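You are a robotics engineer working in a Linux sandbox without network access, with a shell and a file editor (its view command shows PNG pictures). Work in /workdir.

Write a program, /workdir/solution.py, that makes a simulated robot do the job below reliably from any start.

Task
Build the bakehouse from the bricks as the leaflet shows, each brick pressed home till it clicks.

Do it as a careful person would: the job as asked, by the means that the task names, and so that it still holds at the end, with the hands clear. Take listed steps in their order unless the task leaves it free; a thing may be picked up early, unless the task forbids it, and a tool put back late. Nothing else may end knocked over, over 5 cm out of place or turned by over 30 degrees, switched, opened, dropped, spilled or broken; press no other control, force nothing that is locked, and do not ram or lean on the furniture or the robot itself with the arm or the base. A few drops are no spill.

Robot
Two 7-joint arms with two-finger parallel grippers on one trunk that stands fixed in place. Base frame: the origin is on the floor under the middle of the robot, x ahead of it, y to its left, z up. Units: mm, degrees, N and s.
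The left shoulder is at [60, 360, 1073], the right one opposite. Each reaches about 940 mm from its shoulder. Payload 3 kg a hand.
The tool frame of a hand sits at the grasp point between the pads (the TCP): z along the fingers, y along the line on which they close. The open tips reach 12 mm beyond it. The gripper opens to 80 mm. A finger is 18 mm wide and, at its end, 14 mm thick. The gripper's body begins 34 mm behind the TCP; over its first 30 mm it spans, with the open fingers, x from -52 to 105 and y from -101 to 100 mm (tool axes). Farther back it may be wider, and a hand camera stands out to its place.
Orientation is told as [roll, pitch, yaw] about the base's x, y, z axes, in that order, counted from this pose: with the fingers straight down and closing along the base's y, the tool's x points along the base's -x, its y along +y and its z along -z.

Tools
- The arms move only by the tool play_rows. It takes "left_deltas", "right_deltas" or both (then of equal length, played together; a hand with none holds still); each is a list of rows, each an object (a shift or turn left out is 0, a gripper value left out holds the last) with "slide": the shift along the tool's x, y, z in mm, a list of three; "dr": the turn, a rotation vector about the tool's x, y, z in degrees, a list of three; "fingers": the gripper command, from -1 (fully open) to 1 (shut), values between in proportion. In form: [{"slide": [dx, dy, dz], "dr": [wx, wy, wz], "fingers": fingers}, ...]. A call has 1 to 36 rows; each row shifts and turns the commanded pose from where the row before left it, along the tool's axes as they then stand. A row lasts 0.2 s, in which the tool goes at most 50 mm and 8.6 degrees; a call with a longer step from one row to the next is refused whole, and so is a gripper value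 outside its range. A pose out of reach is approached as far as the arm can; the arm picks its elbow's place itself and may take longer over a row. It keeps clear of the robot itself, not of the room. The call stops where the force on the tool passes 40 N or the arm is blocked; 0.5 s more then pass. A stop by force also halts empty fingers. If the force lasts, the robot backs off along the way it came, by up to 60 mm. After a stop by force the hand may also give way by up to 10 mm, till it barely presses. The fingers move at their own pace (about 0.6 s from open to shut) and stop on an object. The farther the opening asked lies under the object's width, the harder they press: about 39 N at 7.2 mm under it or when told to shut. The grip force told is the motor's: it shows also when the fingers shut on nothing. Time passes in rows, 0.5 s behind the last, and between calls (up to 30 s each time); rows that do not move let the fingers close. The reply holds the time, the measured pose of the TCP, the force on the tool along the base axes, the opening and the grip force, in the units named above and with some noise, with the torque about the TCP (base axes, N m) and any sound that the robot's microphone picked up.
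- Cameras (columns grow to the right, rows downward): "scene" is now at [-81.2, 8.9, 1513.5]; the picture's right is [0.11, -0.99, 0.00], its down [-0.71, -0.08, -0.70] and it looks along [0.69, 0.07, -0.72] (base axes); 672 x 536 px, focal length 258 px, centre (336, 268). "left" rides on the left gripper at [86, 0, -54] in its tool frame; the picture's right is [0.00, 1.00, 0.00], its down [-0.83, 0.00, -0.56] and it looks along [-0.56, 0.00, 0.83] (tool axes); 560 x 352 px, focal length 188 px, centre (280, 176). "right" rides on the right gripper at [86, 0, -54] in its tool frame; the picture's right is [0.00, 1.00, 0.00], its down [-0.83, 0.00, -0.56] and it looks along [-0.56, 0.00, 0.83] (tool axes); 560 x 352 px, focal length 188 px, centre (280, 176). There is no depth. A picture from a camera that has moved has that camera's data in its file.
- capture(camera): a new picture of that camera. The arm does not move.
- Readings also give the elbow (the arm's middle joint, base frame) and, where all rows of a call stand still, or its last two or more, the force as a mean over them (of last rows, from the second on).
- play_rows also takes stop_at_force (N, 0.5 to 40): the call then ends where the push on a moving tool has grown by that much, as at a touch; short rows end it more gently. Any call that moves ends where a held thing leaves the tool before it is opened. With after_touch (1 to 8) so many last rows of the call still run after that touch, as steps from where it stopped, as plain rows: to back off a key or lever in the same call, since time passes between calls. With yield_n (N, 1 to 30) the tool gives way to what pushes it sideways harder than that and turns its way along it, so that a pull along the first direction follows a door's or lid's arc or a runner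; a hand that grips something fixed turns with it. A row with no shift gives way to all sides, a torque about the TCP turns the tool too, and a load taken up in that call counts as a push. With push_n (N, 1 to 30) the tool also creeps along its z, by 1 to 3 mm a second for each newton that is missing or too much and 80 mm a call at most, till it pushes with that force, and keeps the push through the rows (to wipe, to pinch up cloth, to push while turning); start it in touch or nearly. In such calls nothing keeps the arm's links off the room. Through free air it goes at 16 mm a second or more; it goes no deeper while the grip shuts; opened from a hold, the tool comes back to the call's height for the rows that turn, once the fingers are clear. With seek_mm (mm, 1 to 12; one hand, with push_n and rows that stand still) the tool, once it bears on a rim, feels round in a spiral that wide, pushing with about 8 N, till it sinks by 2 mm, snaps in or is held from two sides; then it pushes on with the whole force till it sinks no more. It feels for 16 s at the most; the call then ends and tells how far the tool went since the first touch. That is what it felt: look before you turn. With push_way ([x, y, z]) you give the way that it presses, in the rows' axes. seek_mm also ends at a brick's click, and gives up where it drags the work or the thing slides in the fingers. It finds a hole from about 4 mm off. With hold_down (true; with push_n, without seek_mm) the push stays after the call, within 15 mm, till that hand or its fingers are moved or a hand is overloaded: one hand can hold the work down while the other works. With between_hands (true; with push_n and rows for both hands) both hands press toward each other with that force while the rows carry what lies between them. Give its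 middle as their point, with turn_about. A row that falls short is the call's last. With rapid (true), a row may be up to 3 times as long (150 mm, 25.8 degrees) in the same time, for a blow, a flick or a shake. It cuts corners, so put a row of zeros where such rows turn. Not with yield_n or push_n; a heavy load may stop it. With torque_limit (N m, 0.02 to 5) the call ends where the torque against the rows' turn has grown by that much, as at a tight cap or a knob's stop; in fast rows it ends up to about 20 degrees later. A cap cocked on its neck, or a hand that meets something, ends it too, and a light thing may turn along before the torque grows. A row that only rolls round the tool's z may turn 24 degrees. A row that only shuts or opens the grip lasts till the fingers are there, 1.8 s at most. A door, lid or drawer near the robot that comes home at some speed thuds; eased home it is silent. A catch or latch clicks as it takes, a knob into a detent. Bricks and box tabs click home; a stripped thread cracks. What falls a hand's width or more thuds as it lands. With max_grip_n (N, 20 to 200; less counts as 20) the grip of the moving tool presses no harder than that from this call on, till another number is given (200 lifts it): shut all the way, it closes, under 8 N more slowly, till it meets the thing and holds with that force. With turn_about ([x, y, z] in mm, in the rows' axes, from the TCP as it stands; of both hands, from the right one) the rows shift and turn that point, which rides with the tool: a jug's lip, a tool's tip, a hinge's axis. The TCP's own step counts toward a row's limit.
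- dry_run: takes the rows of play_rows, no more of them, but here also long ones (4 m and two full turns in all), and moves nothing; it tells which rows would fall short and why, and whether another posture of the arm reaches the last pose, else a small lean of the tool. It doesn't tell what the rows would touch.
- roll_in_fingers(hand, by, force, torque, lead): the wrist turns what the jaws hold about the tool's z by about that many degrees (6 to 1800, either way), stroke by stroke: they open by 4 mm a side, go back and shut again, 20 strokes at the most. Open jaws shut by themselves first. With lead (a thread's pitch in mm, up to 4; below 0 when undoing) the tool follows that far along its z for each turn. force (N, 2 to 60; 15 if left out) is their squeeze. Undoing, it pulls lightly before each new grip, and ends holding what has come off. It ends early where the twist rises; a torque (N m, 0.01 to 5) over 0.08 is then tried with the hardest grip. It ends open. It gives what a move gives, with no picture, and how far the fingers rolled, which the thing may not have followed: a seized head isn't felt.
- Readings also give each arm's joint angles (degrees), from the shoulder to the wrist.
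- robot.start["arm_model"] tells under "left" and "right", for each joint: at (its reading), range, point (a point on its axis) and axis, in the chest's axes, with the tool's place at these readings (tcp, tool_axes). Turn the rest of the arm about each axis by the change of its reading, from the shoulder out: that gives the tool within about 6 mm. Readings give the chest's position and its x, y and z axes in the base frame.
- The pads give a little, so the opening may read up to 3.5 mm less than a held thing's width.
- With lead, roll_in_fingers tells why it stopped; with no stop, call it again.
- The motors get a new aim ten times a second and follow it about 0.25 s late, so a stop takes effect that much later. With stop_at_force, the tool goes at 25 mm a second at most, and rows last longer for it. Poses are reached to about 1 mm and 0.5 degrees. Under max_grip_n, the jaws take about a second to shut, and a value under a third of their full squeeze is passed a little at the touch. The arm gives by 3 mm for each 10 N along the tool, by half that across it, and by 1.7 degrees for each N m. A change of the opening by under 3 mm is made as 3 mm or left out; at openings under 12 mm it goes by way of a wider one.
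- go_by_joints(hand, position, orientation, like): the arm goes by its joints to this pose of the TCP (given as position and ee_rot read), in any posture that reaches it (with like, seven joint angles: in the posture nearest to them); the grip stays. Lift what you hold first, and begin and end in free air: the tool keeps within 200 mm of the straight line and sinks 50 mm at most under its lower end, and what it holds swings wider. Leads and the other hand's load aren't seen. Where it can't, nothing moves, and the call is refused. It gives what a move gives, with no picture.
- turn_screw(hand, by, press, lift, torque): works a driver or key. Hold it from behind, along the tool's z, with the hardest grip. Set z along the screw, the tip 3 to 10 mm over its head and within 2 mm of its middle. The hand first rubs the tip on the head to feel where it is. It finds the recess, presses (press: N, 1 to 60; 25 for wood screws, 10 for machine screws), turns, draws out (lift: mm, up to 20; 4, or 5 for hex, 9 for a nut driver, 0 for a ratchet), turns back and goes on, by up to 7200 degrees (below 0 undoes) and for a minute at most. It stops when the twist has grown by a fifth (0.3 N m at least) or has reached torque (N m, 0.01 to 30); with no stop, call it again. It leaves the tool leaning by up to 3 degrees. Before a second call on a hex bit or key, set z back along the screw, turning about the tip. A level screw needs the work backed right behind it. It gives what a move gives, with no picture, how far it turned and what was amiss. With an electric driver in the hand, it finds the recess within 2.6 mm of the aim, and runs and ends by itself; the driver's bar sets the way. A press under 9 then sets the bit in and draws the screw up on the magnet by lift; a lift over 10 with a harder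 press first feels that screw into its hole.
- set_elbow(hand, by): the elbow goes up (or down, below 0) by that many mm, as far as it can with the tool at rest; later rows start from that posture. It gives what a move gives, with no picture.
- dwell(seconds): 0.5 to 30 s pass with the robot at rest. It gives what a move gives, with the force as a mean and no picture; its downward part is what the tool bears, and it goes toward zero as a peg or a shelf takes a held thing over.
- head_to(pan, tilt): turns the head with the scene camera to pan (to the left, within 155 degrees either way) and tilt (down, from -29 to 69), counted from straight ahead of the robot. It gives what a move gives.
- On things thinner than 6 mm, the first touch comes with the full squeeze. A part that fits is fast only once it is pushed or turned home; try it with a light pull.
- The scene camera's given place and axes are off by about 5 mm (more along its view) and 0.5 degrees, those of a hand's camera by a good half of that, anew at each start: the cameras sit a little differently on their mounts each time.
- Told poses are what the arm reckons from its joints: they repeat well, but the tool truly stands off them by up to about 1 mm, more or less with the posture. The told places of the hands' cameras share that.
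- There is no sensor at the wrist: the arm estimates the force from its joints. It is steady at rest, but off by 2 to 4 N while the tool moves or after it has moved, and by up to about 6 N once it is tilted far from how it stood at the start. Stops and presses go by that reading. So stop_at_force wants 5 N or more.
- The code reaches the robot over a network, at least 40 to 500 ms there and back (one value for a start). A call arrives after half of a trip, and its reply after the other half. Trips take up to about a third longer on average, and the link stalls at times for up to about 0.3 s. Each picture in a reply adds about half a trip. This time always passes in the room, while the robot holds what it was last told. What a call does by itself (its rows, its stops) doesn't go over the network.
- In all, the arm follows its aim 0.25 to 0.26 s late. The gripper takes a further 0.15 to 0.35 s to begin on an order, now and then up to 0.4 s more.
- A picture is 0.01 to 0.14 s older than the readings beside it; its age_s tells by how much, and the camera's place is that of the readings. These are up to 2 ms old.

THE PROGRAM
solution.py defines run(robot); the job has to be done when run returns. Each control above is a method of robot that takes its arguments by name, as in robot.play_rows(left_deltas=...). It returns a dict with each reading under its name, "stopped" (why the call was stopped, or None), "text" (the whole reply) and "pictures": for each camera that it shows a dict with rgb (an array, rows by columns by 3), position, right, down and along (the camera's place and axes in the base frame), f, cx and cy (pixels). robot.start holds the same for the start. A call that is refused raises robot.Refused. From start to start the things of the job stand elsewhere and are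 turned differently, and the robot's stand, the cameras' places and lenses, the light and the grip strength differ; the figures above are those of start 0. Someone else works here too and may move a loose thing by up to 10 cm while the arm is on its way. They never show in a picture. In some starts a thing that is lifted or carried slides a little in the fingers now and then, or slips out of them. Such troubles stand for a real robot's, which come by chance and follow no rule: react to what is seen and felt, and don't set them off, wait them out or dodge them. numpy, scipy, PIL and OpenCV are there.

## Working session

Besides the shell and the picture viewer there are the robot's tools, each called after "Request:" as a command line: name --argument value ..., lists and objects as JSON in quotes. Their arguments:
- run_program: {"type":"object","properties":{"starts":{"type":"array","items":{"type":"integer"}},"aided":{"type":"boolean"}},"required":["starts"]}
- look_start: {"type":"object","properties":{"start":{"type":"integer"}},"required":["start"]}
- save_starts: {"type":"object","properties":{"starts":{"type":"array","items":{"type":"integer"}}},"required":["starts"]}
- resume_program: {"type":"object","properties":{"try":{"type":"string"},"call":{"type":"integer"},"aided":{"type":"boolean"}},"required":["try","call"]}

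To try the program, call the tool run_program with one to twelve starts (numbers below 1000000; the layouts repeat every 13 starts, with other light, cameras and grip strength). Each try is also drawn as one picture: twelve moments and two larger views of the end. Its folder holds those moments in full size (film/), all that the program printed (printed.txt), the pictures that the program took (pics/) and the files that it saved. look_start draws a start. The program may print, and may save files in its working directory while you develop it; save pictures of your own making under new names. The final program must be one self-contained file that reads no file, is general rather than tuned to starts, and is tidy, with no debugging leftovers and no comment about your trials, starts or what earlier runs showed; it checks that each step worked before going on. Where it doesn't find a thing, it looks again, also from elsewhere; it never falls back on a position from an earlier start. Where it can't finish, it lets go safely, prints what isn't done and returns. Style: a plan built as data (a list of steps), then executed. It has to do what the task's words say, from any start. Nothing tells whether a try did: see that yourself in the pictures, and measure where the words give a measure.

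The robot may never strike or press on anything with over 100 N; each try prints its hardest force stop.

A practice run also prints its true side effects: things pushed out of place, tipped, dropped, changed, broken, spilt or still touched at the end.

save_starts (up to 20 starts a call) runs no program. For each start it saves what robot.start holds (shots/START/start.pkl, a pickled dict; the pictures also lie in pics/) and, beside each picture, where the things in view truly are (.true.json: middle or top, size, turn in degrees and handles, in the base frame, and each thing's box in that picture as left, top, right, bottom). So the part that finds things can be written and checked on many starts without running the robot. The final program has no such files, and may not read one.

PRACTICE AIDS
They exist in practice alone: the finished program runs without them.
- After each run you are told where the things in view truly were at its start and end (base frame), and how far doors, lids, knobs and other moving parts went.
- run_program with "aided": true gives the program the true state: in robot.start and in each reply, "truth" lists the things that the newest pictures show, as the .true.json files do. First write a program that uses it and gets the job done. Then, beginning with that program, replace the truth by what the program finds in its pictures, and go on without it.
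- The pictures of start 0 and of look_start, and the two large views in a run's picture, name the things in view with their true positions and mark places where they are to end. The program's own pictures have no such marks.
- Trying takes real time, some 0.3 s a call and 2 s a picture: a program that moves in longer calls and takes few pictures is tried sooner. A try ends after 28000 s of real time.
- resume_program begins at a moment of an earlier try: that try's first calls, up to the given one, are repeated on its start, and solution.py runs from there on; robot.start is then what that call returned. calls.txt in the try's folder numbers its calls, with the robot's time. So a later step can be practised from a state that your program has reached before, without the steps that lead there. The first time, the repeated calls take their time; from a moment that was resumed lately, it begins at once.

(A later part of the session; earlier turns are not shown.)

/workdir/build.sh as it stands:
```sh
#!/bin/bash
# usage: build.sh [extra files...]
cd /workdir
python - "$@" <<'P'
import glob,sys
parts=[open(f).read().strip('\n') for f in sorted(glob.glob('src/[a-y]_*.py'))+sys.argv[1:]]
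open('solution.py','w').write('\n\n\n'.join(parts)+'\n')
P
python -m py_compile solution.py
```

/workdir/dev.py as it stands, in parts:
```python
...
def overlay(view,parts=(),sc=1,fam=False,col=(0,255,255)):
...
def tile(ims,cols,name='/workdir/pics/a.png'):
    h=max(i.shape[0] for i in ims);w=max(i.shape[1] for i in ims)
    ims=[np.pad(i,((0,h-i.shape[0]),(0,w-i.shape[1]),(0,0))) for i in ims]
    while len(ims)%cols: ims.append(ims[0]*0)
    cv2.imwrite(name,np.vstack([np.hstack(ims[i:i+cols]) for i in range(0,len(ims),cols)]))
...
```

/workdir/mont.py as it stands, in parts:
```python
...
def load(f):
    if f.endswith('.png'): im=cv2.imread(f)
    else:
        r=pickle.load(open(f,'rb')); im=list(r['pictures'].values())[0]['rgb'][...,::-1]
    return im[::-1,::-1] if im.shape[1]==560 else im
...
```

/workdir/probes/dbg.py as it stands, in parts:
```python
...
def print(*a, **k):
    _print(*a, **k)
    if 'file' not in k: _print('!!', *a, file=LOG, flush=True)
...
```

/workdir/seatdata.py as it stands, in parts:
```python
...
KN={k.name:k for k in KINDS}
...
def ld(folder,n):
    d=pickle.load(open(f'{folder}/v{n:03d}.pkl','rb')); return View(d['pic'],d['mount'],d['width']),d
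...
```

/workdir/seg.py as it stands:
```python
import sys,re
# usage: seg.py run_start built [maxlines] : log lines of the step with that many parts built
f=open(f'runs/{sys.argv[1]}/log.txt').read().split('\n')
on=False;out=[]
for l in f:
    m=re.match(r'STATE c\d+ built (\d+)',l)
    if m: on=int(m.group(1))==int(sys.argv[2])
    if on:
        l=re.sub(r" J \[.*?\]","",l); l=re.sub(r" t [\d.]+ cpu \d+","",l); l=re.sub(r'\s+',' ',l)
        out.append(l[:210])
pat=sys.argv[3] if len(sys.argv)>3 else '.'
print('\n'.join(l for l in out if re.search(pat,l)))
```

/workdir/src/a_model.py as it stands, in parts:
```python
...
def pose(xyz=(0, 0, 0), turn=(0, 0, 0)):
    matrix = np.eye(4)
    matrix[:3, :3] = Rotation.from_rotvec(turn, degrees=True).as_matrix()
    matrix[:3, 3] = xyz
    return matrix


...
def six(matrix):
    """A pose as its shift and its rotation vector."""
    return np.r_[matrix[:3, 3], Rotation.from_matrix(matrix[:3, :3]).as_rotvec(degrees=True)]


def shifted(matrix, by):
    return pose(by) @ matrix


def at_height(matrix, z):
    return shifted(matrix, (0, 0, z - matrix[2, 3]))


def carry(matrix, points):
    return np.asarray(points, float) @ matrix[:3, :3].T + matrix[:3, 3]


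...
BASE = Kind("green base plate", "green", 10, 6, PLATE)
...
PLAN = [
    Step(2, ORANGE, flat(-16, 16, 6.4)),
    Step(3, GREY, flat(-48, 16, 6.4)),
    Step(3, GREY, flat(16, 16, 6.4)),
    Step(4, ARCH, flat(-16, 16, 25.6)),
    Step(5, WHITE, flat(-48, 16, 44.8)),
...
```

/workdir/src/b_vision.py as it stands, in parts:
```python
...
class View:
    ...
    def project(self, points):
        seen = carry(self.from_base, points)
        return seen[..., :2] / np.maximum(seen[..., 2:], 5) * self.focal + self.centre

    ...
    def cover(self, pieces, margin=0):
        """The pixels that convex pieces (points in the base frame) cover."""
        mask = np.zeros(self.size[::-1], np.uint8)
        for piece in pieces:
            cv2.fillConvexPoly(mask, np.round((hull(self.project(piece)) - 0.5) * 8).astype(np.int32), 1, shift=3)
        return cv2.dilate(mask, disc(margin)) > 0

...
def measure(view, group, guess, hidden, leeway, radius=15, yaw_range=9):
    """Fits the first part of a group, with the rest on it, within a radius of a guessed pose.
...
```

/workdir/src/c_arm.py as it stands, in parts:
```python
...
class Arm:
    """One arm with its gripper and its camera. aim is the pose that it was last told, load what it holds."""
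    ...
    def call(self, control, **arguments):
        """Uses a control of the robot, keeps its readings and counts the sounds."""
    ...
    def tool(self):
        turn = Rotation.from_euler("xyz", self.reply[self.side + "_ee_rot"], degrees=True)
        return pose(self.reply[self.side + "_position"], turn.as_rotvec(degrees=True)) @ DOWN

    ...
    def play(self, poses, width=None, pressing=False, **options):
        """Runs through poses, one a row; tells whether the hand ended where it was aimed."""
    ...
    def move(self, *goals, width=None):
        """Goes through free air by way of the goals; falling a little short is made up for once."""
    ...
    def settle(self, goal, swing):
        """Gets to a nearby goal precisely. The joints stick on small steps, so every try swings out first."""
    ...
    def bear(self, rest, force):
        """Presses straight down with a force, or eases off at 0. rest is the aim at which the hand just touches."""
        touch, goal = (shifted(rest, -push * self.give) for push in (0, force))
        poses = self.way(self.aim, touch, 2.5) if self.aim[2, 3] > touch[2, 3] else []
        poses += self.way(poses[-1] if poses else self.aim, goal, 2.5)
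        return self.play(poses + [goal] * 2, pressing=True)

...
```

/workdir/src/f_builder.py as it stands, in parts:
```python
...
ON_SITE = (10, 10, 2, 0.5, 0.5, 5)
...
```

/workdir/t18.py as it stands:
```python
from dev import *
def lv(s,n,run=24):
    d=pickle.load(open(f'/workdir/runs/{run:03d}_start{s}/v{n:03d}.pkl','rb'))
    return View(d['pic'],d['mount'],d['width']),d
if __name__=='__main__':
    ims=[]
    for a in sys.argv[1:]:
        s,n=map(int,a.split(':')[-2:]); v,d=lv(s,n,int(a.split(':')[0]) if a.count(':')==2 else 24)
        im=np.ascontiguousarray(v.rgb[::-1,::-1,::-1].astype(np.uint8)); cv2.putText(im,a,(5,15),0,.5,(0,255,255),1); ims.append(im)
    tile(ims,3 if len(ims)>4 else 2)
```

```bash
cd /workdir && python seg.py 026_start23 12 'bear|PUSHED' | grep -B1 PUSHED | grep -v '^--' | paste - - | sed -E 's/off \[[^]]*\] F/F/; s/white round brick tool//' | cut -c1-170;  python seg.py 026_start23 12 'bear' | head -8
```

```text
 bear c444 r 9 at [683.3 49.5 871.1] F [-1.1, -0.1, 0.4] w 14.9 	 PUSHED gap 4.3 clicked False  off home [ 0.15 -0.17 -4.3 0.2 0.1 0.16]
 bear c452 r 9 at [682.5 48.8 870.9] F [0.2, -0.2, 1.8] w 14.9 	 PUSHED gap 4.1 clicked False  off home [ 1.12 0.27 -4.09 0. 0. -0.14]
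 bear c462 r 9 at [683.7 50.4 870.9] F [0.4, -0.6, -0.3] w 14.9 	 PUSHED gap 4.1 clicked False  off home [-0.84 -0.17 -4.1 -0.2 0.2 0.06]
 bear c472 r 9 at [682.2 49.9 871. ] F [-0.5, 0.6, 1.3] w 14.9 	 PUSHED gap 4.2 clicked False  off home [ 0.24 1. -4.2 -0.1 -0.1 0.26]
 bear c478 r 9 at [683.7 49.6 871. ] F [0.0, -0.2, 0.3] w 14.9 	 PUSHED gap 4.2 clicked False  off home [-0.11 -0.5 -4.2 0.1 -0. -0.24]
 bear c488 r 9 at [682. 47.7 871. ] F [-1.8, 0.2, 0.5] w 14.9 	 PUSHED gap 4.2 clicked False  off home [ 2.32 0.27 -4.18 -0.4 -0.1 -0.14]
 bear c498 r 9 at [683.8 52.1 871.1] F [-1.7, -1.5, -0.5] w 14.9 	 PUSHED gap 4.3 clicked False  off home [-2.43 0.44 -4.32 0. 0. -0.04]
 bear c505 r 9 at [682.5 46.1 871. ] F [-1.7, 0.8, 0.5] w 14.9 	 PUSHED gap 4.2 clicked False  off home [ 3.58 -0.84 -4.17 -0. -0.1 0.26]
 bear c511 r 9 at [684.3 52.6 870.9] F [-1.3, 0.6, 0.9] w 14.9 	 PUSHED gap 4.1 clicked False  off home [-3.09 0.19 -4.12 0.1 -0. -0.24]
 bear c526 r 9 at [683.4 49.8 871. ] F [-0.5, 0.8, -0.1] w 14.9 	 PUSHED gap 4.2 clicked False  off home [ 0.11 -0.22 -4.2 0.1 -0.2 -0.01]
 bear c536 r 9 at [683.4 48.8 870.8] F [-1.8, -1.0, -1.2] w 14.9 	 PUSHED gap 4.0 clicked False  off home [ 1.02 -0.63 -3.99 -0.2 0.1 -0.21]
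 bear c546 r 9 at [683.9 50.6 870.9] F [0.4, -0.3, 1.4] w 14.9 	 PUSHED gap 4.1 clicked False  off home [-0.83 -0.34 -4.1 0.1 0.1 0.19]
 bear c556 r 9 at [682.8 50.3 871. ] F [-3.1, -0.1, 1.8] w 14.9 	 PUSHED gap 4.2 clicked False  off home [-0.1 0.54 -4.2 -0. 0.2 0.19]
 bear c566 r 9 at [684.2 49.5 871. ] F [1.1, -0.5, 0.7] w 14.9 	 PUSHED gap 4.2 clicked False  off home [ 0.05 -1.07 -4.2 0.3 0.1 0.19]
 bear c576 r 9 at [682.3 48.2 871. ] F [-1.1, 2.8, -1.3] w 14.9 	 PUSHED gap 4.2 clicked False  off home [ 2.02 0.12 -4.18 -0.1 -0. 0.19]
 bear c586 r 9 at [683.8 51.3 870.9] F [-2.1, 1.3, 0.2] w 14.9 	 PUSHED gap 4.1 clicked False  off home [-1.42 0.04 -4.11 0. 0. -0.11]
 bear c596 r 9 at [681.9 46.8 871.1] F [-0.7, 0.9, 0.1] w 14.9 	 PUSHED gap 4.3 clicked False  off home [ 3.46 -0.09 -4.27 0.1 0.2 -0.11]
 bear c606 r 9 at [684.5 52.5 871. ] F [-1.5, 0.6, -1.5] w 14.9 	 PUSHED gap 4.2 clicked False  off home [-2.8 -0.1 -4.22 -0.1 0. -0.01]
 bear c642 r 9 at [683.1 50.4 870.9] F [-2.8, -0.5, 1.4] w 14.5 	 PUSHED gap 2.9 clicked False  off home [-0.53 0.29 -2.9 -0.1 -0.2 -0.08]
 bear c651 r 3 at [680.7 49. 876.3] F [-0.5, -0.6, -1.1] w 0.0 	 PUSHED gap -8.05 clicked False bare
 bear c658 r 3 at [681. 48.7 876.7] F [-1.9, -2.5, -0.2] w 0.0 	 PUSHED gap -7.65 clicked False bare
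 bear c680 r 9 at [683.9 51.9 871.2] F [-0.7, -1.5, -0.2] w 14.9 	 PUSHED gap 3.6 clicked False  off home [-0.93 0.25 -3.6 -0.1 -0. -0.01]
 bear c690 r 9 at [683.3 49.6 870.6] F [-0.8, 0.0, 1.8] w 14.9 	 PUSHED gap 3.0 clicked False  off home [ 1.42 -0.15 -3. 0.1 -0.1 -0.11]
 bear c699 r 6 at [680.7 48.6 885.1] F [-0.8, 0.2, 3.6] w 0.0 	 PUSHED gap 0.75 clicked True bare
 bear c441 r 9 at [683.5 49.9 871.1] off [ -1.59 -0.61 -13.15 0.12 -0.16 0.31] F [-1.5, -1.0, 19.3] w 14.9 
 bear c442 r 4 at [683.4 49.8 871.1] off [ -2.66 -1.52 -17.24 0.22 -0.46 0.31] F [-0.8, -0.1, 24.8] w 14.9 
 bear c443 r 3 at [683.4 49.8 871.1] off [ -2.64 -1.52 -17.25 0.22 -0.46 0.31] F [-0.9, -0.1, 24.8] w 14.9 
 bear c444 r 9 at [683.3 49.5 871.1] off [ 0.34 0.65 -0.61 -0.08 0.24 0.31] F [-1.1, -0.1, 0.4] w 14.9 
 bear c449 r 9 at [682.8 49.1 870.9] off [ -1.93 -0.53 -13.39 0.16 -0.34 0.19] F [-0.9, -0.7, 20.2] w 14.9 
 bear c450 r 4 at [682.8 49.2 870.8] off [ -3.21 -1.46 -17.58 0.36 -0.44 0.19] F [-1.2, -1.6, 27.6] w 14.9 
 bear c451 r 3 at [682.8 49.2 870.8] off [ -3.21 -1.45 -17.69 0.36 -0.44 0.19] F [-1.1, -1.5, 27.7] w 14.9 
 bear c452 r 9 at [682.5 48.8 870.9] off [-0.06 0.86 -1.18 -0.24 0.16 0.19] F [0.2, -0.2, 1.8] w 14.9 
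```

```bash
cd /workdir && for d in runs/02[2-6]_*; do n=$(grep -c 'PUSHED.*round' $d/log.txt); [ $n -gt 0 ] && [ $d != runs/026_start23 ] && echo "${d:5} $(grep 'PUSHED.*round' $d/log.txt | sed -E 's/ +PUSHED gap ([-0-9.]+) clicked (.)[a-z]+ white round brick tool off home \[ *([-0-9.]+) +([-0-9.]+) .*/\1\2(\3,\4)/' | tr '\n' ' ')"; done; python seg.py 026_start28 12 'bear|PUSHED|load|measure' | cut -c1-130
```

```text
024_start1 4.4F(0.59,-0.75) 4.2F(-0.9,0.12) 4.3F(0.93,0.27) 4.0F(0.7,0.47) -0.0T(-0.12,-0.95) 
024_start12 -2.4F(-0.1,0.03) 
024_start2 -4.53F(-1.3,-0.28) 
024_start3 -1.84T(0.05,0.03) 
024_start4 -1.73T(-0.13,0.21) 
024_start6 -1.84T(-0.09,-0.2) 
024_start7 -1.92F(0.03,-0.01) 
024_start8 -4.63F(-1.58,0.16) 
025_start3 3.0F(-0.13,-0.34) 
026_start13 0.3T(-0.74,0.1) 
026_start14 3.6F(-0.26,-0.14) -0.4T(0.77,-0.05) 
026_start18 2.5F(-0.6,0.16) 
026_start19 1.9T(-0.62,-0.3) 
026_start21 -2.1T(-1.21,0.25) 
026_start22 0.1T(0.03,-0.25) 
026_start24 0.9T(0.58,-0.55) 
026_start25 -0.3T(0.12,-0.11) 
026_start28 4.7F(-0.31,0.02) 4.9F(1.29,-0.18) 4.7F(-1.31,-0.18) 4.4F(0.39,0.42) 3.1F(0.8,-1.08) 
026_start30 0.8F(-0.64,-0.26) 
026_start33 -0.2T(0.29,0.26) 
 load [ 0.72 -0.06 0. 0. 0. 0. ] 0.63
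 measure green base plate [668.85 -97.22 739.48 -0.01 -0.08 -89.96] 0.54
 load [-0.93 0.36 0. 0. 0. 0. ] 0.58
 measure green base plate [668.98 -97.21 739.37 0.23 0.19 -90.01] 0.46
 load [-1.09 0.16 -0. 0. 0. -0. ] 0.48
 bear c400 l 9 at [692.9 -91.6 873.8] off [ -1.66 2.18 -13.92 -0.52 -0.2 -0.31] F [0.2, -1.4, 21.4] w 14.8 
 bear c401 l 4 at [692.6 -92. 873.6] off [ -2.94 3.12 -16.97 -0.82 -0.4 -0.31] F [3.2, -3.5, 24.9] w 14.8 
 bear c402 l 3 at [692.5 -92.1 873.5] off [ -3.04 3.01 -17.08 -0.82 -0.4 -0.31] F [3.1, -3.5, 24.5] w 14.8 
 bear c403 l 9 at [692.4 -91.5 873.1] off [-0.39 0.08 0.42 -0.02 0.1 -0.31] F [0.3, -1.7, 1.8] w 14.8 
 PUSHED gap 4.7 clicked False white round brick tool off home [-0.31 0.02 -4.7 -0.2 0. -0.11]
 bear c410 l 9 at [693.3 -90.8 873.8] off [ -1.56 2.31 -13.5 -0.62 -0.34 -0.16] F [-0.1, 0.3, 20.9] w 14.8 
 bear c411 l 4 at [693.2 -90. 873.2] off [ -1.64 3.45 -16.17 -0.72 -0.54 -0.27] F [1.0, 0.5, 23.4] w 14.8 
 bear c412 l 3 at [693.1 -90. 873.2] off [ -1.63 3.35 -16.75 -0.72 -0.44 -0.27] F [1.4, 0.7, 24.1] w 14.8 
 bear c413 l 10 at [692.2 -89.9 873.3] off [ 0.43 -0.35 0.35 0.08 0.16 -0.16] F [0.1, -1.1, 0.2] w 14.8 
 PUSHED gap 4.9 clicked False white round brick tool off home [ 1.29 -0.18 -4.91 0.1 0.3 0.09]
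 bear c420 l 9 at [692.8 -92.3 873.1] off [ -1.3 1.45 -12.17 -0.64 -0.22 -0.2 ] F [-1.6, -0.3, 20.6] w 14.8 
 bear c421 l 4 at [692.7 -92.5 872.8] off [ -2.39 2.57 -15.83 -0.84 -0.42 -0.1 ] F [-0.6, -2.0, 25.3] w 14.8 
 bear c422 l 3 at [692.7 -92.5 872.8] off [ -2.38 2.57 -16.13 -0.84 -0.42 -0.1 ] F [-0.6, -1.9, 25.2] w 14.8 
 bear c423 l 10 at [692.2 -92.5 873.1] off [-0.35 -0.66 0.79 -0.14 -0.02 -0.2 ] F [-1.0, -1.3, 1.3] w 14.8 
 PUSHED gap 4.7 clicked False white round brick tool off home [-1.31 -0.18 -4.7 0.1 -0.1 -0.01]
 bear c430 l 9 at [694.1 -91.2 872.9] off [ -1.41 1.55 -12.68 -0.54 -0.6 -0.06] F [-2.8, 0.1, 20.5] w 14.8 
 bear c431 l 4 at [693.9 -90.9 872.6] off [ -1.98 2.59 -16.54 -0.84 -0.8 -0.16] F [-0.9, -0.7, 26.4] w 14.8 
 bear c432 l 3 at [693.9 -90.9 872.6] off [ -1.98 2.58 -16.84 -0.84 -0.8 -0.16] F [-0.8, -0.8, 26.4] w 14.8 
 bear c433 l 10 at [692.8 -90.8 872.8] off [ 0.1 -1.28 0.19 -0.04 -0.1 -0.05] F [-2.1, -0.4, 1.9] w 14.8 
 PUSHED gap 4.4 clicked False white round brick tool off home [ 0.39 0.42 -4.4 0.1 0. 0.09]
 bear c440 l 9 at [691.9 -91.4 872.5] off [ -1.2 0.88 -12.45 -0.64 -0.3 -0.09] F [-2.5, -0.1, 20.4] w 14.8 
 bear c441 l 4 at [691.7 -91.9 872.1] off [ -2.6 1.91 -16.6 -0.94 -0.5 -0.09] F [-1.9, -1.7, 25.0] w 14.8 
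 bear c442 l 3 at [691.7 -91.9 872.1] off [ -2.58 1.91 -17.01 -0.94 -0.5 -0.09] F [-1.8, -1.8, 25.1] w 14.8 
 bear c443 l 10 at [691.3 -90.4 871.5] off [ 0.92 -1.27 0.78 -0.04 -0. -0.09] F [-0.9, -0.4, 3.6] w 14.8 
 PUSHED gap 3.1 clicked False white round brick tool off home [ 0.8 -1.08 -3.1 -0. 0.1 -0.01]
 measure green base plate [667.92 -97.12 739.91 0.1 0.04 -89.94] 0.71
 bear c451 l 8 at [691.4 -87.5 884.1] off [ 0.54 0.98 -7.54 -0.6 0. -0.44] F [-0.7, 0.8, 13.2] w 0.0 ['heard: click']
 bear c452 l 6 at [691.7 -88.5 884.5] off [ 0.6 -0.21 0.35 -0.2 0.2 -0.44] F [-1.2, -0.8, 1.0] w 0.0 
 PUSHED gap 0.15 clicked True bare
```

```bash
cd /workdir && export OMP_NUM_THREADS=1 OPENBLAS_NUM_THREADS=1 && cat > t32.py <<'E'
from seatdata import *
ims=[]
for a in sys.argv[1:]:
    r,s,n=a.split(':'); v,d=ld(f'runs/{int(r):03d}_start{s}',int(n)); kind=KN[d['load'][0]]; at=v.tool@d['load'][1]
    group=[(BASE,np.eye(4))]+[(st.kind,st.at) for st in PLAN[:d['built']]]
    hidden=v.blind|v.cover([carry(at,kind.box)],4)
    fit=measure(v,group,d['base'],hidden,ON_SITE,0)
    print(a,six(fit.pose),fit.misfit)
    for parts in ([],[(k,fit.pose@p) for k,p in group[-4:]]+[(kind,at)]):
        im=overlay(v,parts,5); c=v.project(carry(at,(0,0,0))).astype(int); c=(v.size-c)*5
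        im=im[max(c[1]-250,0):c[1]+250,c[0]-300:c[0]+300].copy(); cv2.putText(im,a,(5,15),0,.5,(0,255,255),1); ims.append(im)
tile(ims,2)
E
python t32.py 26:23:95 26:23:111
```

```text
26:23:95 [679.81  23.99 739.14  -0.41   0.17 -24.34] 0.5378315
26:23:111 [679.57  23.88 739.21  -0.45   0.2  -24.31] 0.5251435
```

View /workdir/pics/a.png

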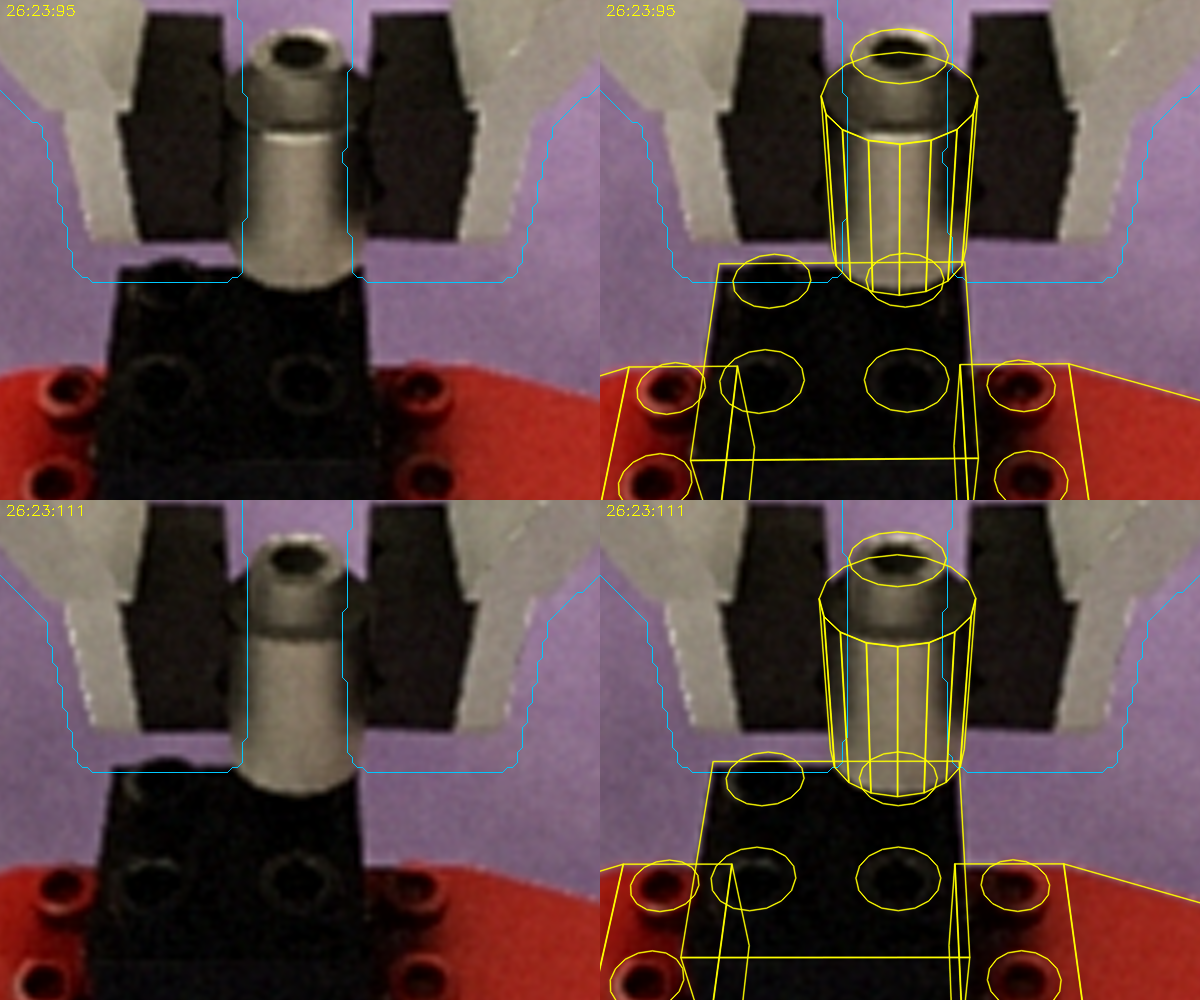

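```bash
cd /workdir && export OMP_NUM_THREADS=1 OPENBLAS_NUM_THREADS=1 && python seg.py 026_start23 12 | sed -n '/c63[89]/,/v106/p' | cut -c1-170; python - <<'E'
import pickle
for n in (105,106,107):
    d=pickle.load(open(f'/workdir/runs/026_start23/v{n:03d}.pkl','rb'))
    print(n,d['tool'][:3,3].round(1),[(t['name'][:11],t['centre'],t.get('tilt')) for t in d['truth'] if 'round' in t['name'] or 'black' in t['name']])
E
python t18.py 26:23:104 26:23:105 26:23:70 26:13:68
```

```text
 bear c639 r 9 at [683.9 50.3 871.1] off [ -2.72 -0.93 -11.98 0.14 -0.54 -0.26] F [-2.3, -0.5, 17.6] w 14.5 
 bear c640 r 5 at [683.6 50.3 870.9] off [ -3.83 -1.61 -17.09 0.43 -0.74 -0.35] F [1.2, 0.3, 25.1] w 14.5 
 bear c641 r 3 at [683.6 50.3 870.9] off [ -3.8 -1.6 -17.29 0.33 -0.74 -0.35] F [1.1, 0.3, 25.1] w 14.5 
 bear c642 r 9 at [683.1 50.4 870.9] off [-0.92 1.02 -0.63 -0.06 -0.04 -0.26] F [-2.8, -0.5, 1.4] w 14.5 
 PUSHED gap 2.9 clicked False white round brick tool off home [-0.53 0.29 -2.9 -0.1 -0.2 -0.08]
 play c643 r 1 {'max_grip_n': 20} at [683.1 50.4 870.9] off [-0.92 1.02 -0.63 -0.06 -0.04 -0.26] F [-2.8, -0.5, 1.4] w 14.5 
 play c644 r 1 {'max_grip_n': 20} at [683.3 49.6 869.8] off [-0.26 0.5 0.46 -0.06 -0.04 -0.26] F [-2.1, 0.4, -1.1] w 24.8 
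 PRESS right [ -8. 24. 144.7]
 look v105 c647 right at [681.7 49.9 939.1] -24
 measure green base plate [678.54 23.56 740.18 0.19 0.51 -24.23] 0.56
 play c649 r 6 {'stop_at_force': 7} at [681.4 49.2 889.7] off [-0.08 0.56 0.15 0. 0.3 -0.13] F [0.0, -0.5, -0.8] w 0.0 
 bear c650 r 8 at [679.1 49.1 876.3] off [ 0.84 0.87 -0.07 0. 0.3 -0.13] F [0.4, -0.6, -0.2] w 0.0 
 bear c651 r 3 at [680.7 49. 876.3] off [ 0.47 0.09 0.15 0. 0.3 -0.13] F [-0.5, -0.6, -1.1] w 0.0 
 PUSHED gap -8.05 clicked False bare
 PRESS right [ -8. 24. 144.7]
 look v106 c654 right at [681.4 49.1 939.2] -24
105 [681.7  49.9 939.1] [('black two-b', [672.0, 44.0, 841.0], 0), ('white round', [639.0, -221.0, 752.0], 0)]
106 [681.4  49.1 939.2] [('black two-b', [672.0, 44.0, 841.0], 0), ('white round', [639.0, -221.0, 752.0], 0)]
107 [ 640.  -221.2  814.5] [('black two-b', [672.0, 44.0, 841.0], 0), ('white round', [639.0, -221.0, 752.0], 0)]
```

View /workdir/pics/a.png

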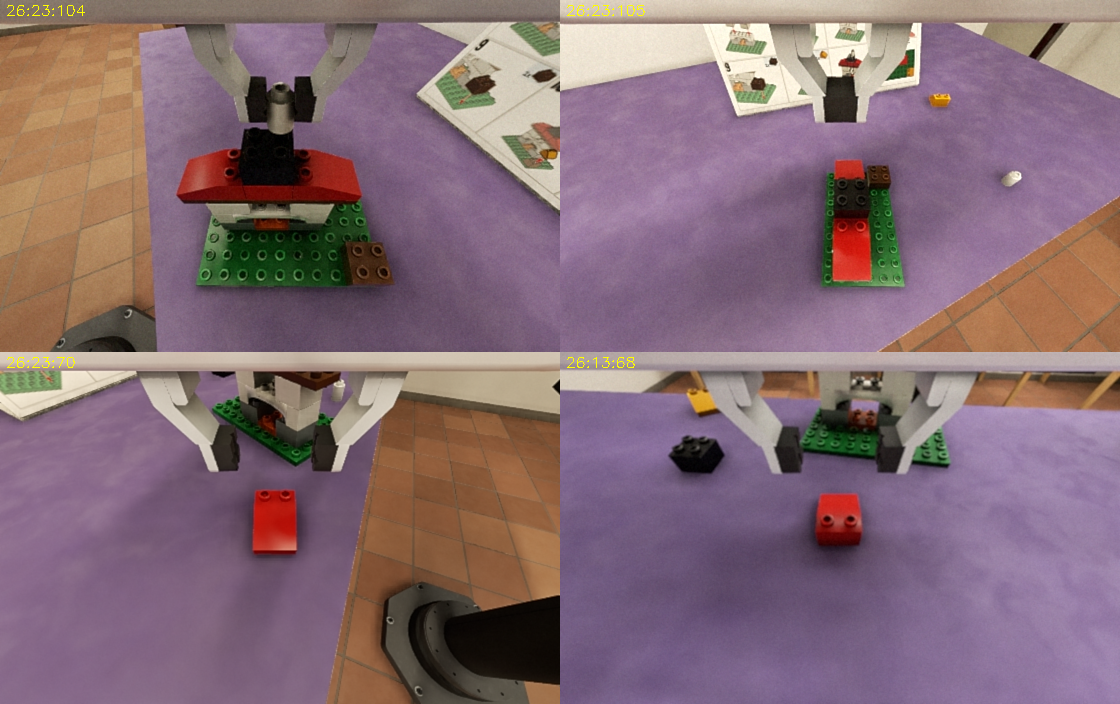

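```bash
cd /workdir && sed -n '428,442p' runs/026_start23/calls.txt | cut -c1-200; grep -n 'c43[4-9]\|c44[01]' runs/026_start23/log.txt | cut -c1-230; ls runs/026_start23/s0*.pkl | tail -8
cat > probes/raster.py <<'E'
np.set_printoptions(precision=2, suppress=True, linewidth=200)
def run(robot):
    arm = Arm(robot, 'right')
    start = arm.tool
    print('start', six(start), arm.width)
    home = at_height(shifted(start, (0.4, -1.1, 0)), 866.8)
    for j in (0, -1, 1, -2, 2, -3, 3):
        row = []
        for i in range(-3, 4):
            arm.settle(shifted(home, (0.7 * i, 0.7 * j, 6.5)), (3, 3, 6))
            c = arm.heard['click']
            rest = shifted(arm.aim, (0, 0, 866.8 + 3 - arm.tool[2, 3]))
            arm.bear(rest, 4)
            p = arm.tool[:3, 3] - home[:3, 3]
            row.append(f"({p[0]:.1f},{p[1]:.1f}){p[2]:.1f}@{arm.reply['right_wrist_force'][2]:.0f}")
            if arm.heard['click'] > c:
                print(' '.join(row), 'CLICK'); return
            arm.aim = arm.aim
            arm.move(at_height(arm.aim, 876))
        print(' '.join(row))
E
./build.sh probes/raster.py
```

```text
428 873.5 s play_rows
429 874.9 s play_rows
430 875.1 s capture
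431 878.2 s play_rows
432 878.4 s capture
433 881.0 s play_rows
434 883.4 s play_rows
435 883.6 s capture
436 886.3 s play_rows
437 887.9 s play_rows
438 889.4 s play_rows
439 891.0 s play_rows
440 892.5 s play_rows
441 895.1 s play_rows
442 896.6 s play_rows
436:   play c434 r 8 {'stop_at_force': 7} at [682.9  50.9 874.3] off [-0.24  0.44 -0.   -0.2   0.3   0.2 ] F [0.2, -0.6, 1.1] w 14.9  
437:  look v095 c435 right at [682.9  50.9 874.3] 65 t 883.4 cpu 91 J [58, 56, -38, 72, 34, 64, -47]
442:   bear c441 r 9  at [683.5  49.9 871.1] off [ -1.59  -0.61 -13.15   0.12  -0.16   0.31] F [-1.5, -1.0, 19.3] w 14.9  
runs/026_start23/s0359.pkl
runs/026_start23/s0383.pkl
runs/026_start23/s0403.pkl
runs/026_start23/s0423.pkl
runs/026_start23/s0621.pkl
runs/026_start23/s0659.pkl
runs/026_start23/s0700.pkl
runs/026_start23/s0713.pkl
```

Request:
resume_program --try "026_start23" --call 435 --aided true

```text
start 23: the program ran to its end; ended at 1338 s after 300 calls; force stops 0; side effects: bakehouse is still touched; picture: runs/027_start23/film.png
truly, at the start (base frame, mm): green base plate middle [797.0, 141.0, 745.0], turned -26.0 degrees; orange two-by-two building plate middle [620.0, 339.0, 745.0], turned -104.0 degrees; grey two-by-two brick middle [859.0, -395.0, 752.0], turned 80.0 degrees; grey two-by-two brick middle [813.0, -36.0, 752.0], turned -142.0 degrees; white two-by-six arch brick middle [754.0, -155.0, 752.0], turned 104.0 degrees; white two-by-two brick middle [673.0, -25.0, 752.0], turned -83.0 degrees; white two-by-two brick middle [665.0, 245.0, 752.0], turned -7.0 degrees; brown two-by-eight building plate middle [775.0, 345.0, 745.0], turned -7.0 degrees; red two-by-two brick middle [668.0, -232.0, 752.0], turned -131.0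 degrees; red two-by-three sloped brick middle [605.0, 115.0, 752.0], turned 112.0 degrees; red two-by-three sloped brick middle [731.0, -354.0, 752.0], turned -80.0 degrees; black two-by-two brick middle [886.0, -44.0, 752.0], turned 74.0 degrees; brown two-by-two brick middle [598.0, 44.0, 752.0], turned -174.0 degrees; yellow two-by-two sloped brick middle [852.0, -264.0, 752.0], turned -26.0 degrees; white round brick middle [620.0, -70.0, 752.0], turned -102.0 degrees
truly, at the end (base frame, mm): green base plate middle [680.0, 22.0, 745.0], turned -23.0 degrees; orange two-by-two building plate middle [672.0, 43.0, 752.0], turned -113.0 degrees; grey two-by-two brick middle [701.0, 30.0, 758.0], turned 67.0 degrees; grey two-by-two brick middle [642.0, 55.0, 758.0], turned -23.0 degrees; white two-by-six arch brick middle [672.0, 43.0, 777.0], turned 157.0 degrees; white two-by-two brick middle [642.0, 55.0, 797.0], turned -23.0 degrees; white two-by-two brick middle [701.0, 30.0, 797.0], turned 67.0 degrees; brown two-by-eight building plate middle [672.0, 43.0, 809.0], turned -23.0 degrees; red two-by-two brick middle [672.0, 43.0, 822.0], turned 157.0 degrees; red two-by-three sloped brick middle [635.0, 59.0, 822.0], turned 157.0 degrees; red two-by-three sloped brick middle [709.0, 27.0, 822.0], turned -23.0 degrees; black two-by-two brick middle [672.0, 43.0, 841.0], turned -23.0 degrees; brown two-by-two brick middle [726.0, -33.0, 758.0], turned 67.0 degrees; yellow two-by-two sloped brick middle [852.0, -264.0, 752.0], turned -26.0 degrees; white round brick middle [685.0, 53.0, 869.0], turned -96.0 degrees; brick leaflet middle [1050.0, -74.0, 873.0], turned -98.0 degrees
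start [ 682.8    51.1   874.7    96.86 -150.89    0.33] 14.9
(-2.0,0.0)4.1@5 (-0.8,0.3)4.3@6 (-0.3,-0.1)4.3@6 (0.0,-0.1)4.3@6 (1.0,0.6)4.5@6 (1.9,-0.1)4.3@6 (2.7,0.3)4.4@8
(-1.8,-0.6)4.4@7 (-1.4,-0.6)4.4@5 (-1.1,-0.9)4.4@7 (-0.2,-0.7)4.4@6 (0.9,-0.9)4.4@6 (1.7,-0.4)4.4@8 (2.3,-0.6)4.2@6
(-2.1,0.9)4.4@7 (-1.5,0.3)4.2@4 (-0.5,0.6)4.3@6 (0.6,1.0)4.3@3 (0.5,0.7)4.2@5 (1.2,0.7)4.2@6 (2.4,0.9)4.4@8
(-1.5,-1.3)4.3@7 (-1.1,-1.4)4.4@6 (-0.7,-1.3)4.4@4 (0.1,-1.6)4.2@6 (0.2,-0.7)4.2@6 (1.9,-1.2)4.2@5 (2.1,-1.1)4.3@6
(-2.2,1.8)4.3@7 (-1.2,1.5)4.3@7 (-0.9,1.3)4.2@4 (0.1,1.5)4.3@8 (1.7,1.7)4.4@7 (1.3,1.2)4.5@4 (2.3,1.8)4.3@8
(-2.3,-2.1)4.3@6 (-1.6,-2.4)1.9@3 (-0.9,-2.4)2.4@3 (0.2,-1.8)4.2@7 (1.0,-2.1)4.2@5 (1.6,-2.1)4.4@7 (1.9,-2.0)4.4@6
(-1.6,2.0)4.4@6 (-1.4,2.4)4.3@8 (-0.4,1.8)4.4@6 (-0.3,2.3)4.4@6 (0.7,1.8)4.4@8 (1.4,2.0)4.5@7 (2.4,2.4)4.4@8
```

```bash
cd /workdir && cat > probes/raster.py <<'E'
np.set_printoptions(precision=2, suppress=True, linewidth=200)
def run(robot):
    arm = Arm(robot, 'right')
    start = arm.tool
    home = at_height(shifted(start, (0.4, -1.1, 0)), 866.8)
    def tr():
        arm.call('capture', camera='right')
        return [(t['name'][:5], t['centre'], t['yaw'], t['tilt']) for t in arm.reply['truth'] if t['name'][:5] in ('black', 'green') or 'round' in t['name']]
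    def st():
        p = arm.tool[:3, 3] - home[:3, 3]
        return f"({p[0]:.1f},{p[1]:.1f}){p[2]:.1f}@{np.round(arm.reply['right_wrist_force']).astype(int).tolist()}"
    for off in ((0, 0), (1, 0), (-3, -1), (0, -3), (-2, 1), (1, 1)):
        arm.settle(shifted(home, (*off, 6.5)), (3, 3, 6))
        rest = shifted(arm.aim, (0, 0, 866.8 + 3 - arm.tool[2, 3]))
        arm.bear(rest, 3)
        out = [st()]
        centre = arm.aim
        for radius in (1, 2, 3):
            ring = [shifted(centre, (radius * np.cos(a), radius * np.sin(a), 0)) for a in np.linspace(0, 2 * np.pi, 13)]
            arm.play(ring + [centre] * 2, pressing=True)
            out.append(st())
        arm.move(at_height(arm.aim, 876))
        print(off, ' '.join(out), dict(arm.heard), tr())
E
./build.sh probes/raster.py
```

```text
(no output)
```

Request:
resume_program --try "026_start23" --call 435 --aided true

```text
start 23: the program ran to its end; ended at 1011 s after 62 calls; force stops 0; side effects: bakehouse is still touched; picture: runs/028_start23/film.png
truly, at the start (base frame, mm): green base plate middle [797.0, 141.0, 745.0], turned -26.0 degrees; orange two-by-two building plate middle [620.0, 339.0, 745.0], turned -104.0 degrees; grey two-by-two brick middle [859.0, -395.0, 752.0], turned 80.0 degrees; grey two-by-two brick middle [813.0, -36.0, 752.0], turned -142.0 degrees; white two-by-six arch brick middle [754.0, -155.0, 752.0], turned 104.0 degrees; white two-by-two brick middle [673.0, -25.0, 752.0], turned -83.0 degrees; white two-by-two brick middle [665.0, 245.0, 752.0], turned -7.0 degrees; brown two-by-eight building plate middle [775.0, 345.0, 745.0], turned -7.0 degrees; red two-by-two brick middle [668.0, -232.0, 752.0], turned -131.0 degrees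; red two-by-three sloped brick middle [605.0, 115.0, 752.0], turned 112.0 degrees; red two-by-three sloped brick middle [731.0, -354.0, 752.0], turned -80.0 degrees; black two-by-two brick middle [886.0, -44.0, 752.0], turned 74.0 degrees; brown two-by-two brick middle [598.0, 44.0, 752.0], turned -174.0 degrees; yellow two-by-two sloped brick middle [852.0, -264.0, 752.0], turned -26.0 degrees; white round brick middle [620.0, -70.0, 752.0], turned -102.0 degrees
truly, at the end (base frame, mm): green base plate middle [687.0, 36.0, 750.0], turned -20.0 degrees; orange two-by-two building plate middle [677.0, 56.0, 758.0], turned -110.0 degrees; grey two-by-two brick middle [707.0, 44.0, 764.0], turned 70.0 degrees; grey two-by-two brick middle [647.0, 66.0, 764.0], turned -20.0 degrees; white two-by-six arch brick middle [676.0, 53.0, 784.0], turned 160.0 degrees; white two-by-two brick middle [646.0, 63.0, 803.0], turned -20.0 degrees; white two-by-two brick middle [706.0, 40.0, 803.0], turned 70.0 degrees; brown two-by-eight building plate middle [675.0, 50.0, 815.0], turned -20.0 degrees; red two-by-two brick middle [675.0, 49.0, 828.0], turned 160.0 degrees; red two-by-three sloped brick middle [637.0, 63.0, 828.0], turned 160.0 degrees; red two-by-three sloped brick middle [712.0, 35.0, 828.0], turned -20.0 degrees; black two-by-two brick middle [674.0, 47.0, 847.0], turned -20.0 degrees; brown two-by-two brick middle [736.0, -17.0, 760.0], turned 70.0 degrees; yellow two-by-two sloped brick middle [852.0, -264.0, 752.0], turned -26.0 degrees; white round brick middle [684.0, 51.0, 869.0], turned -96.0 degrees; brick leaflet middle [1050.0, -74.0, 873.0], turned -98.0 degrees
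(0, 0) (0.0,0.3)4.3@[0, -1, 5] (0.5,0.4)4.3@[0, -2, 4] (0.3,-0.2)4.3@[1, -1, 4] (-0.3,0.3)2.4@[1, 0, 3] {} [('green', [684.0, 35.0, 750.0], -25.0, 6), ('black', [672.0, 47.0, 847.0], -25.0, 6), ('white', [682.0, 50.0, 870.0], -96.0, 0)]
(1, 0) (1.4,0.2)4.1@[0, 1, 4] (1.6,0.1)4.1@[0, 0, 5] (1.6,-0.6)2.2@[-1, -2, 3] (1.1,-0.2)2.1@[0, -2, 2] {} [('green', [687.0, 35.0, 750.0], -23.0, 6), ('black', [675.0, 47.0, 848.0], -23.0, 6), ('white', [685.0, 50.0, 870.0], -96.0, 0)]
(-3, -1) (-2.5,-1.3)2.8@[-2, -2, 4] (-2.4,-1.2)2.7@[-2, -2, 4] (-2.0,-1.4)2.6@[0, -2, 4] (-2.2,-1.3)2.2@[1, 0, 2] {} [('green', [683.0, 33.0, 750.0], -22.0, 6), ('black', [670.0, 45.0, 847.0], -21.0, 6), ('white', [680.0, 49.0, 869.0], -96.0, 1)]
(0, -3) (0.2,-2.4)4.3@[0, -1, 5] (0.9,-3.3)4.4@[0, -1, 6] (0.2,-3.2)2.0@[2, -1, 2] (0.0,-3.6)1.7@[0, -2, 1] {} [('green', [685.0, 32.0, 750.0], -20.0, 6), ('black', [673.0, 43.0, 847.0], -20.0, 6), ('white', [683.0, 47.0, 869.0], -96.0, 1)]
(-2, 1) (-2.0,1.0)2.0@[0, -1, 2] (-2.0,0.4)2.4@[-1, 0, 2] (-2.1,0.9)2.2@[1, -1, 2] (-2.1,0.8)2.0@[0, -1, -1] {} [('green', [684.0, 37.0, 751.0], -20.0, 6), ('black', [671.0, 47.0, 848.0], -20.0, 6), ('white', [681.0, 51.0, 870.0], -96.0, 1)]
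(1, 1) (1.2,1.0)2.7@[0, 1, 2] (1.4,0.4)2.5@[-1, 0, 2] (1.7,0.4)2.3@[0, 0, 2] (1.5,0.6)2.0@[1, -2, 2] {} [('green', [687.0, 36.0, 750.0], -20.0, 6), ('black', [674.0, 47.0, 847.0], -20.0, 6), ('white', [684.0, 51.0, 869.0], -96.0, 0)]
```

```bash
cd /workdir && export OMP_NUM_THREADS=1 OPENBLAS_NUM_THREADS=1 && cat t26.py; sed -n '/def from_above/,/^def fit_rim/p' src/b_vision.py | head -30; python t26.py 026 | tail -30
```

```text
import re,glob,sys,numpy as np,collections
np.set_printoptions(precision=1,suppress=True,linewidth=200)
D=collections.defaultdict(list);S=collections.defaultdict(list)
for f in sorted(glob.glob(f'runs/{sys.argv[1]}_*/log.txt')):
    for l in open(f):
        m=re.match(r'  look v(\d+) c\d+ (\w+) at \[.*?\] (\S+)',l)
        if m: n,side,head=m[1],m[2],float(m[3])
        m=re.match(r'  examine .* -> (.*?) \[(.*?)\] (\S+) \| (.*?) \[(.*?)\] (\S+)',l)
        if m:
            p=np.array(m[2].split(),float);t=np.array(m[5].split(','),float)
            e=p[:2]-t[:2];c,s=np.cos(np.radians(head)),np.sin(np.radians(head))
            r=(e@(c,s),e@(-s,c),p[2]-740,float(m[3]))
            D[m[1]].append(r);S[f.split('/')[1],side].append((m[1],n,r))
for k,v in D.items(): v=np.array(v);print(f'{k:20s}',len(v),'med',np.median(v,0),'p10',np.percentile(v,10,0),'p90',np.percentile(v,90,0))
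for k,v in S.items(): print(k,' '.join(f"{a.split()[0][:2]}{a.split()[-1][:2]}:{r[2]:.1f}" for a,n,r in v[:26]))
    def from_above(self, image, z, origin, shape, step):
        """An image laid out on the level z: columns run along x, rows along y."""
        grid = np.array([[step, 0, origin[0]], [0, step, origin[1]], [0, 0, z], [0, 0, 1]])
        lens = np.array([[self.focal, 0, self.centre[0] - 0.5], [0, self.focal, self.centre[1] - 0.5], [0, 0, 1]])
        to_pixels = lens @ self.from_base[:3] @ grid
        laid = cv2.warpPerspective(image.astype(np.float32), to_pixels, shape,
                                   flags=cv2.INTER_LINEAR | cv2.WARP_INVERSE_MAP)
        columns, rows = np.meshgrid(np.arange(shape[0]), np.arange(shape[1]))
        return laid * (to_pixels[2, 0] * columns + to_pixels[2, 1] * rows + to_pixels[2, 2] > 1)


def match_outline(view, kind, patch, hidden, guess, radius, yaw_range):
    """The place and yaw near a guessed pose at which a part's outline best covers a patch."""
    evidence = np.where(patch, 1, np.where(hidden, 0, np.where(view.family == TABLE, -1, -0.3)))
    z, middle = guess[2, 3] + kind.height / 2, guess[:2, 3]
    step = np.clip(norm(kind.half) / 25, 1, 2)
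    count = 0 if kind.form == "round" else int(yaw_range / np.clip(250 / norm(kind.half), 3, 8)) + 1
    centred = shifted(guess, -guess[:3, 3])
    turns = [flat(0, 0, 0, yaw) @ centred for yaw in np.linspace(-yaw_range, yaw_range, 2 * count + 1) * bool(count)]
    outlines = []
    for turn in turns:
        rays = carry(turn, kind.shell) + guess[:3, 3] - view.eye
        outlines.append(hull(view.eye + rays * (z - view.eye[2]) / np.minimum(rays[:, 2:], -1)) - middle)
    inner = int(min(np.abs(np.concatenate(outlines)).max(), 200) / step) + 2
    reach = int(radius / step) + 1
    laid = view.from_above(evidence, z, middle - (inner + reach) * step, (2 * (inner + reach) + 1,) * 2, step)
    best = (-np.inf, guess)
    for turn, outline in zip(turns, outlines):
        stamp = np.zeros((2 * inner + 1,) * 2, np.uint8)
        cv2.fillConvexPoly(stamp, np.round((outline / step + inner) * 8).astype(np.int32), 1, shift=3)
white brick          30 med [-0.1 -0.1 -0.6  0.3] p10 [-0.7 -0.6 -1.2  0.2] p90 [0.8 0.5 0.  0.3]
long brown plate     15 med [ 0.2  0.1 -1.   0.4] p10 [-0.2 -0.4 -1.7  0.3] p90 [ 1.1  0.8 -0.6  0.5]
red brick            14 med [ 0.5 -0.  -1.2  0.3] p10 [-0.  -0.4 -2.1  0.3] p90 [ 1.2  0.4 -0.7  0.4]
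black brick          20 med [ 0.7 -0.  -1.8  0.4] p10 [-0.2 -0.5 -2.7  0.3] p90 [ 2.1  0.4 -0.7  0.5]
brown brick          17 med [ 0.6 -0.2 -1.5  0.4] p10 [-0.  -0.8 -2.2  0.3] p90 [ 1.2  0.7 -0.9  0.5]
white round brick    14 med [ 0.3 -0.1 -0.7  0.3] p10 [-0.6 -0.8 -1.1  0.2] p90 [1.4 0.2 0.2 0.3]
('026_start13', 'right') yesl:-1.0 grbr:0.4 resl:0.0 grbr:0.1 grbr:-0.2 whar:0.5 whbr:0.7 rebr:-0.3 resl:-0.2 resl:0.1 resl:0.9 resl:-0.6 blbr:-2.4 yesl:0.6
('026_start13', 'left') orpl:-0.2 whbr:0.1 lopl:-0.5 brbr:-1.2 whbr:0.3
('026_start14', 'left') rebr:-2.6 lopl:-0.9 whbr:-0.5 orpl:-1.2 resl:-1.9 whar:-0.8 whbr:-0.5 lopl:-1.0 rebr:-1.3 brbr:-2.0 whbr:-0.7
('026_start14', 'right') grbr:1.5 grbr:0.2 grbr:0.4 whbr:0.8 resl:-0.2 resl:-1.1 blbr:-0.3 yesl:-0.1 yesl:-0.2 yesl:0.3
('026_start18', 'left') resl:-0.3 orpl:-0.2 whar:0.0 whbr:0.0 lopl:-0.2 brbr:-1.1 whbr:-0.5
('026_start18', 'right') grbr:-1.9 rebr:-2.2 grbr:-1.9 grbr:-1.7 whbr:-1.3 rebr:-0.9 resl:-2.5 resl:-1.2 blbr:-1.9 yesl:-1.1 yesl:-1.4
('026_start19', 'right') grbr:-0.2 orpl:-0.9 grbr:-0.8 whbr:-1.2 whbr:-1.0 rebr:-0.9 resl:-0.6 blbr:-1.8 brbr:-1.0 yesl:-0.5
('026_start19', 'left') whbr:-1.3 grbr:-0.4 whar:-1.2 whbr:-0.6 lopl:-2.0 resl:-2.0 brbr:-2.4 whbr:-1.0
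('026_start21', 'left') brbr:-1.6 blbr:-1.9 whar:-0.9 whbr:-0.9 whbr:-0.8 whbr:-0.6 lopl:-1.3 resl:-1.8 blbr:-2.7 brbr:-1.8 whbr:-0.9 yesl:-1.4
('026_start21', 'right') grbr:-2.0 orpl:-1.0 grbr:-1.6 grbr:-1.3 rebr:-1.8 resl:-1.2 resl:-1.7 blbr:-0.3 blbr:-2.4 yesl:-1.3
('026_start22', 'right') resl:-0.9 grbr:0.6 grbr:-0.0 whar:0.4 whar:0.5 whbr:-0.4 rebr:-1.8 resl:-0.9 resl:-1.6 blbr:-2.5 blbr:-2.5 blbr:-1.1 whbr:-0.7 yesl:1.0 yesl:-0.4
('026_start22', 'left') orpl:-1.1 whbr:-1.2 lopl:-0.8 brbr:-1.5
('026_start23', 'left') resl:-1.3 brbr:-1.8 orpl:-0.7 whbr:-0.3 lopl:-1.1 resl:-1.1 resl:-0.8
('026_start23', 'right') whbr:-0.9 blbr:-1.6 grbr:-1.1 grbr:-0.0 whar:-0.4 whbr:-0.5 rebr:-0.7 resl:-0.3 blbr:-1.6 brbr:-0.9 whbr:0.3 whbr:-0.7 whbr:-1.1 yesl:0.5 yesl:-1.0
('026_start24', 'right') grbr:-0.1 whbr:-0.4 rebr:-1.2 resl:-1.1 blbr:-1.6 yesl:-1.2
('026_start24', 'left') whbr:-0.9 orpl:0.2 grbr:-0.7 grbr:-1.0 whar:-1.0 whbr:-1.2 lopl:-1.2 resl:-1.5 brbr:-0.5 brbr:-1.0 whbr:-1.4
('026_start25', 'left') blbr:-2.7 resl:-0.2 orpl:-0.6 grbr:-0.3 whbr:-0.4 lopl:-1.3 resl:-1.6 blbr:-2.8 brbr:-1.9 whbr:-0.2
('026_start25', 'right') grbr:-1.3 whar:-0.7 whar:-0.3 whbr:-0.3 rebr:-0.9 resl:-0.9 yesl:-0.0
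('026_start28', 'left') lopl:-1.0 orpl:-1.0 lopl:-0.8 brbr:-1.1 whbr:-0.4
('026_start28', 'right') whar:-0.5 grbr:-0.8 grbr:-0.3 whar:-0.8 whbr:-0.5 whbr:-0.7 rebr:-1.7 resl:-1.6 resl:-1.4 blbr:-0.7 yesl:-1.1
('026_start30', 'right') resl:-1.0 grbr:-1.1 resl:0.2 grbr:-0.3 grbr:-1.0 whbr:-0.6 lopl:-0.8 rebr:-1.1 resl:-0.9 resl:-0.3 blbr:-1.6 brbr:-1.3 whbr:0.0 yesl:-0.8
('026_start30', 'left') brbr:-2.6 orpl:-0.7 whar:-1.4 whbr:-0.1 lopl:-1.9
('026_start33', 'left') whar:-0.9 orpl:-1.3 whar:-1.1 whbr:-1.0 lopl:-1.4 brbr:-1.6 whbr:-0.7 yesl:-1.4
('026_start33', 'right') resl:-0.9 blbr:-1.3 grbr:-0.7 grbr:-0.3 grbr:-0.3 whbr:-0.7 rebr:-0.8 resl:-0.6 resl:-1.2 blbr:-2.5
```

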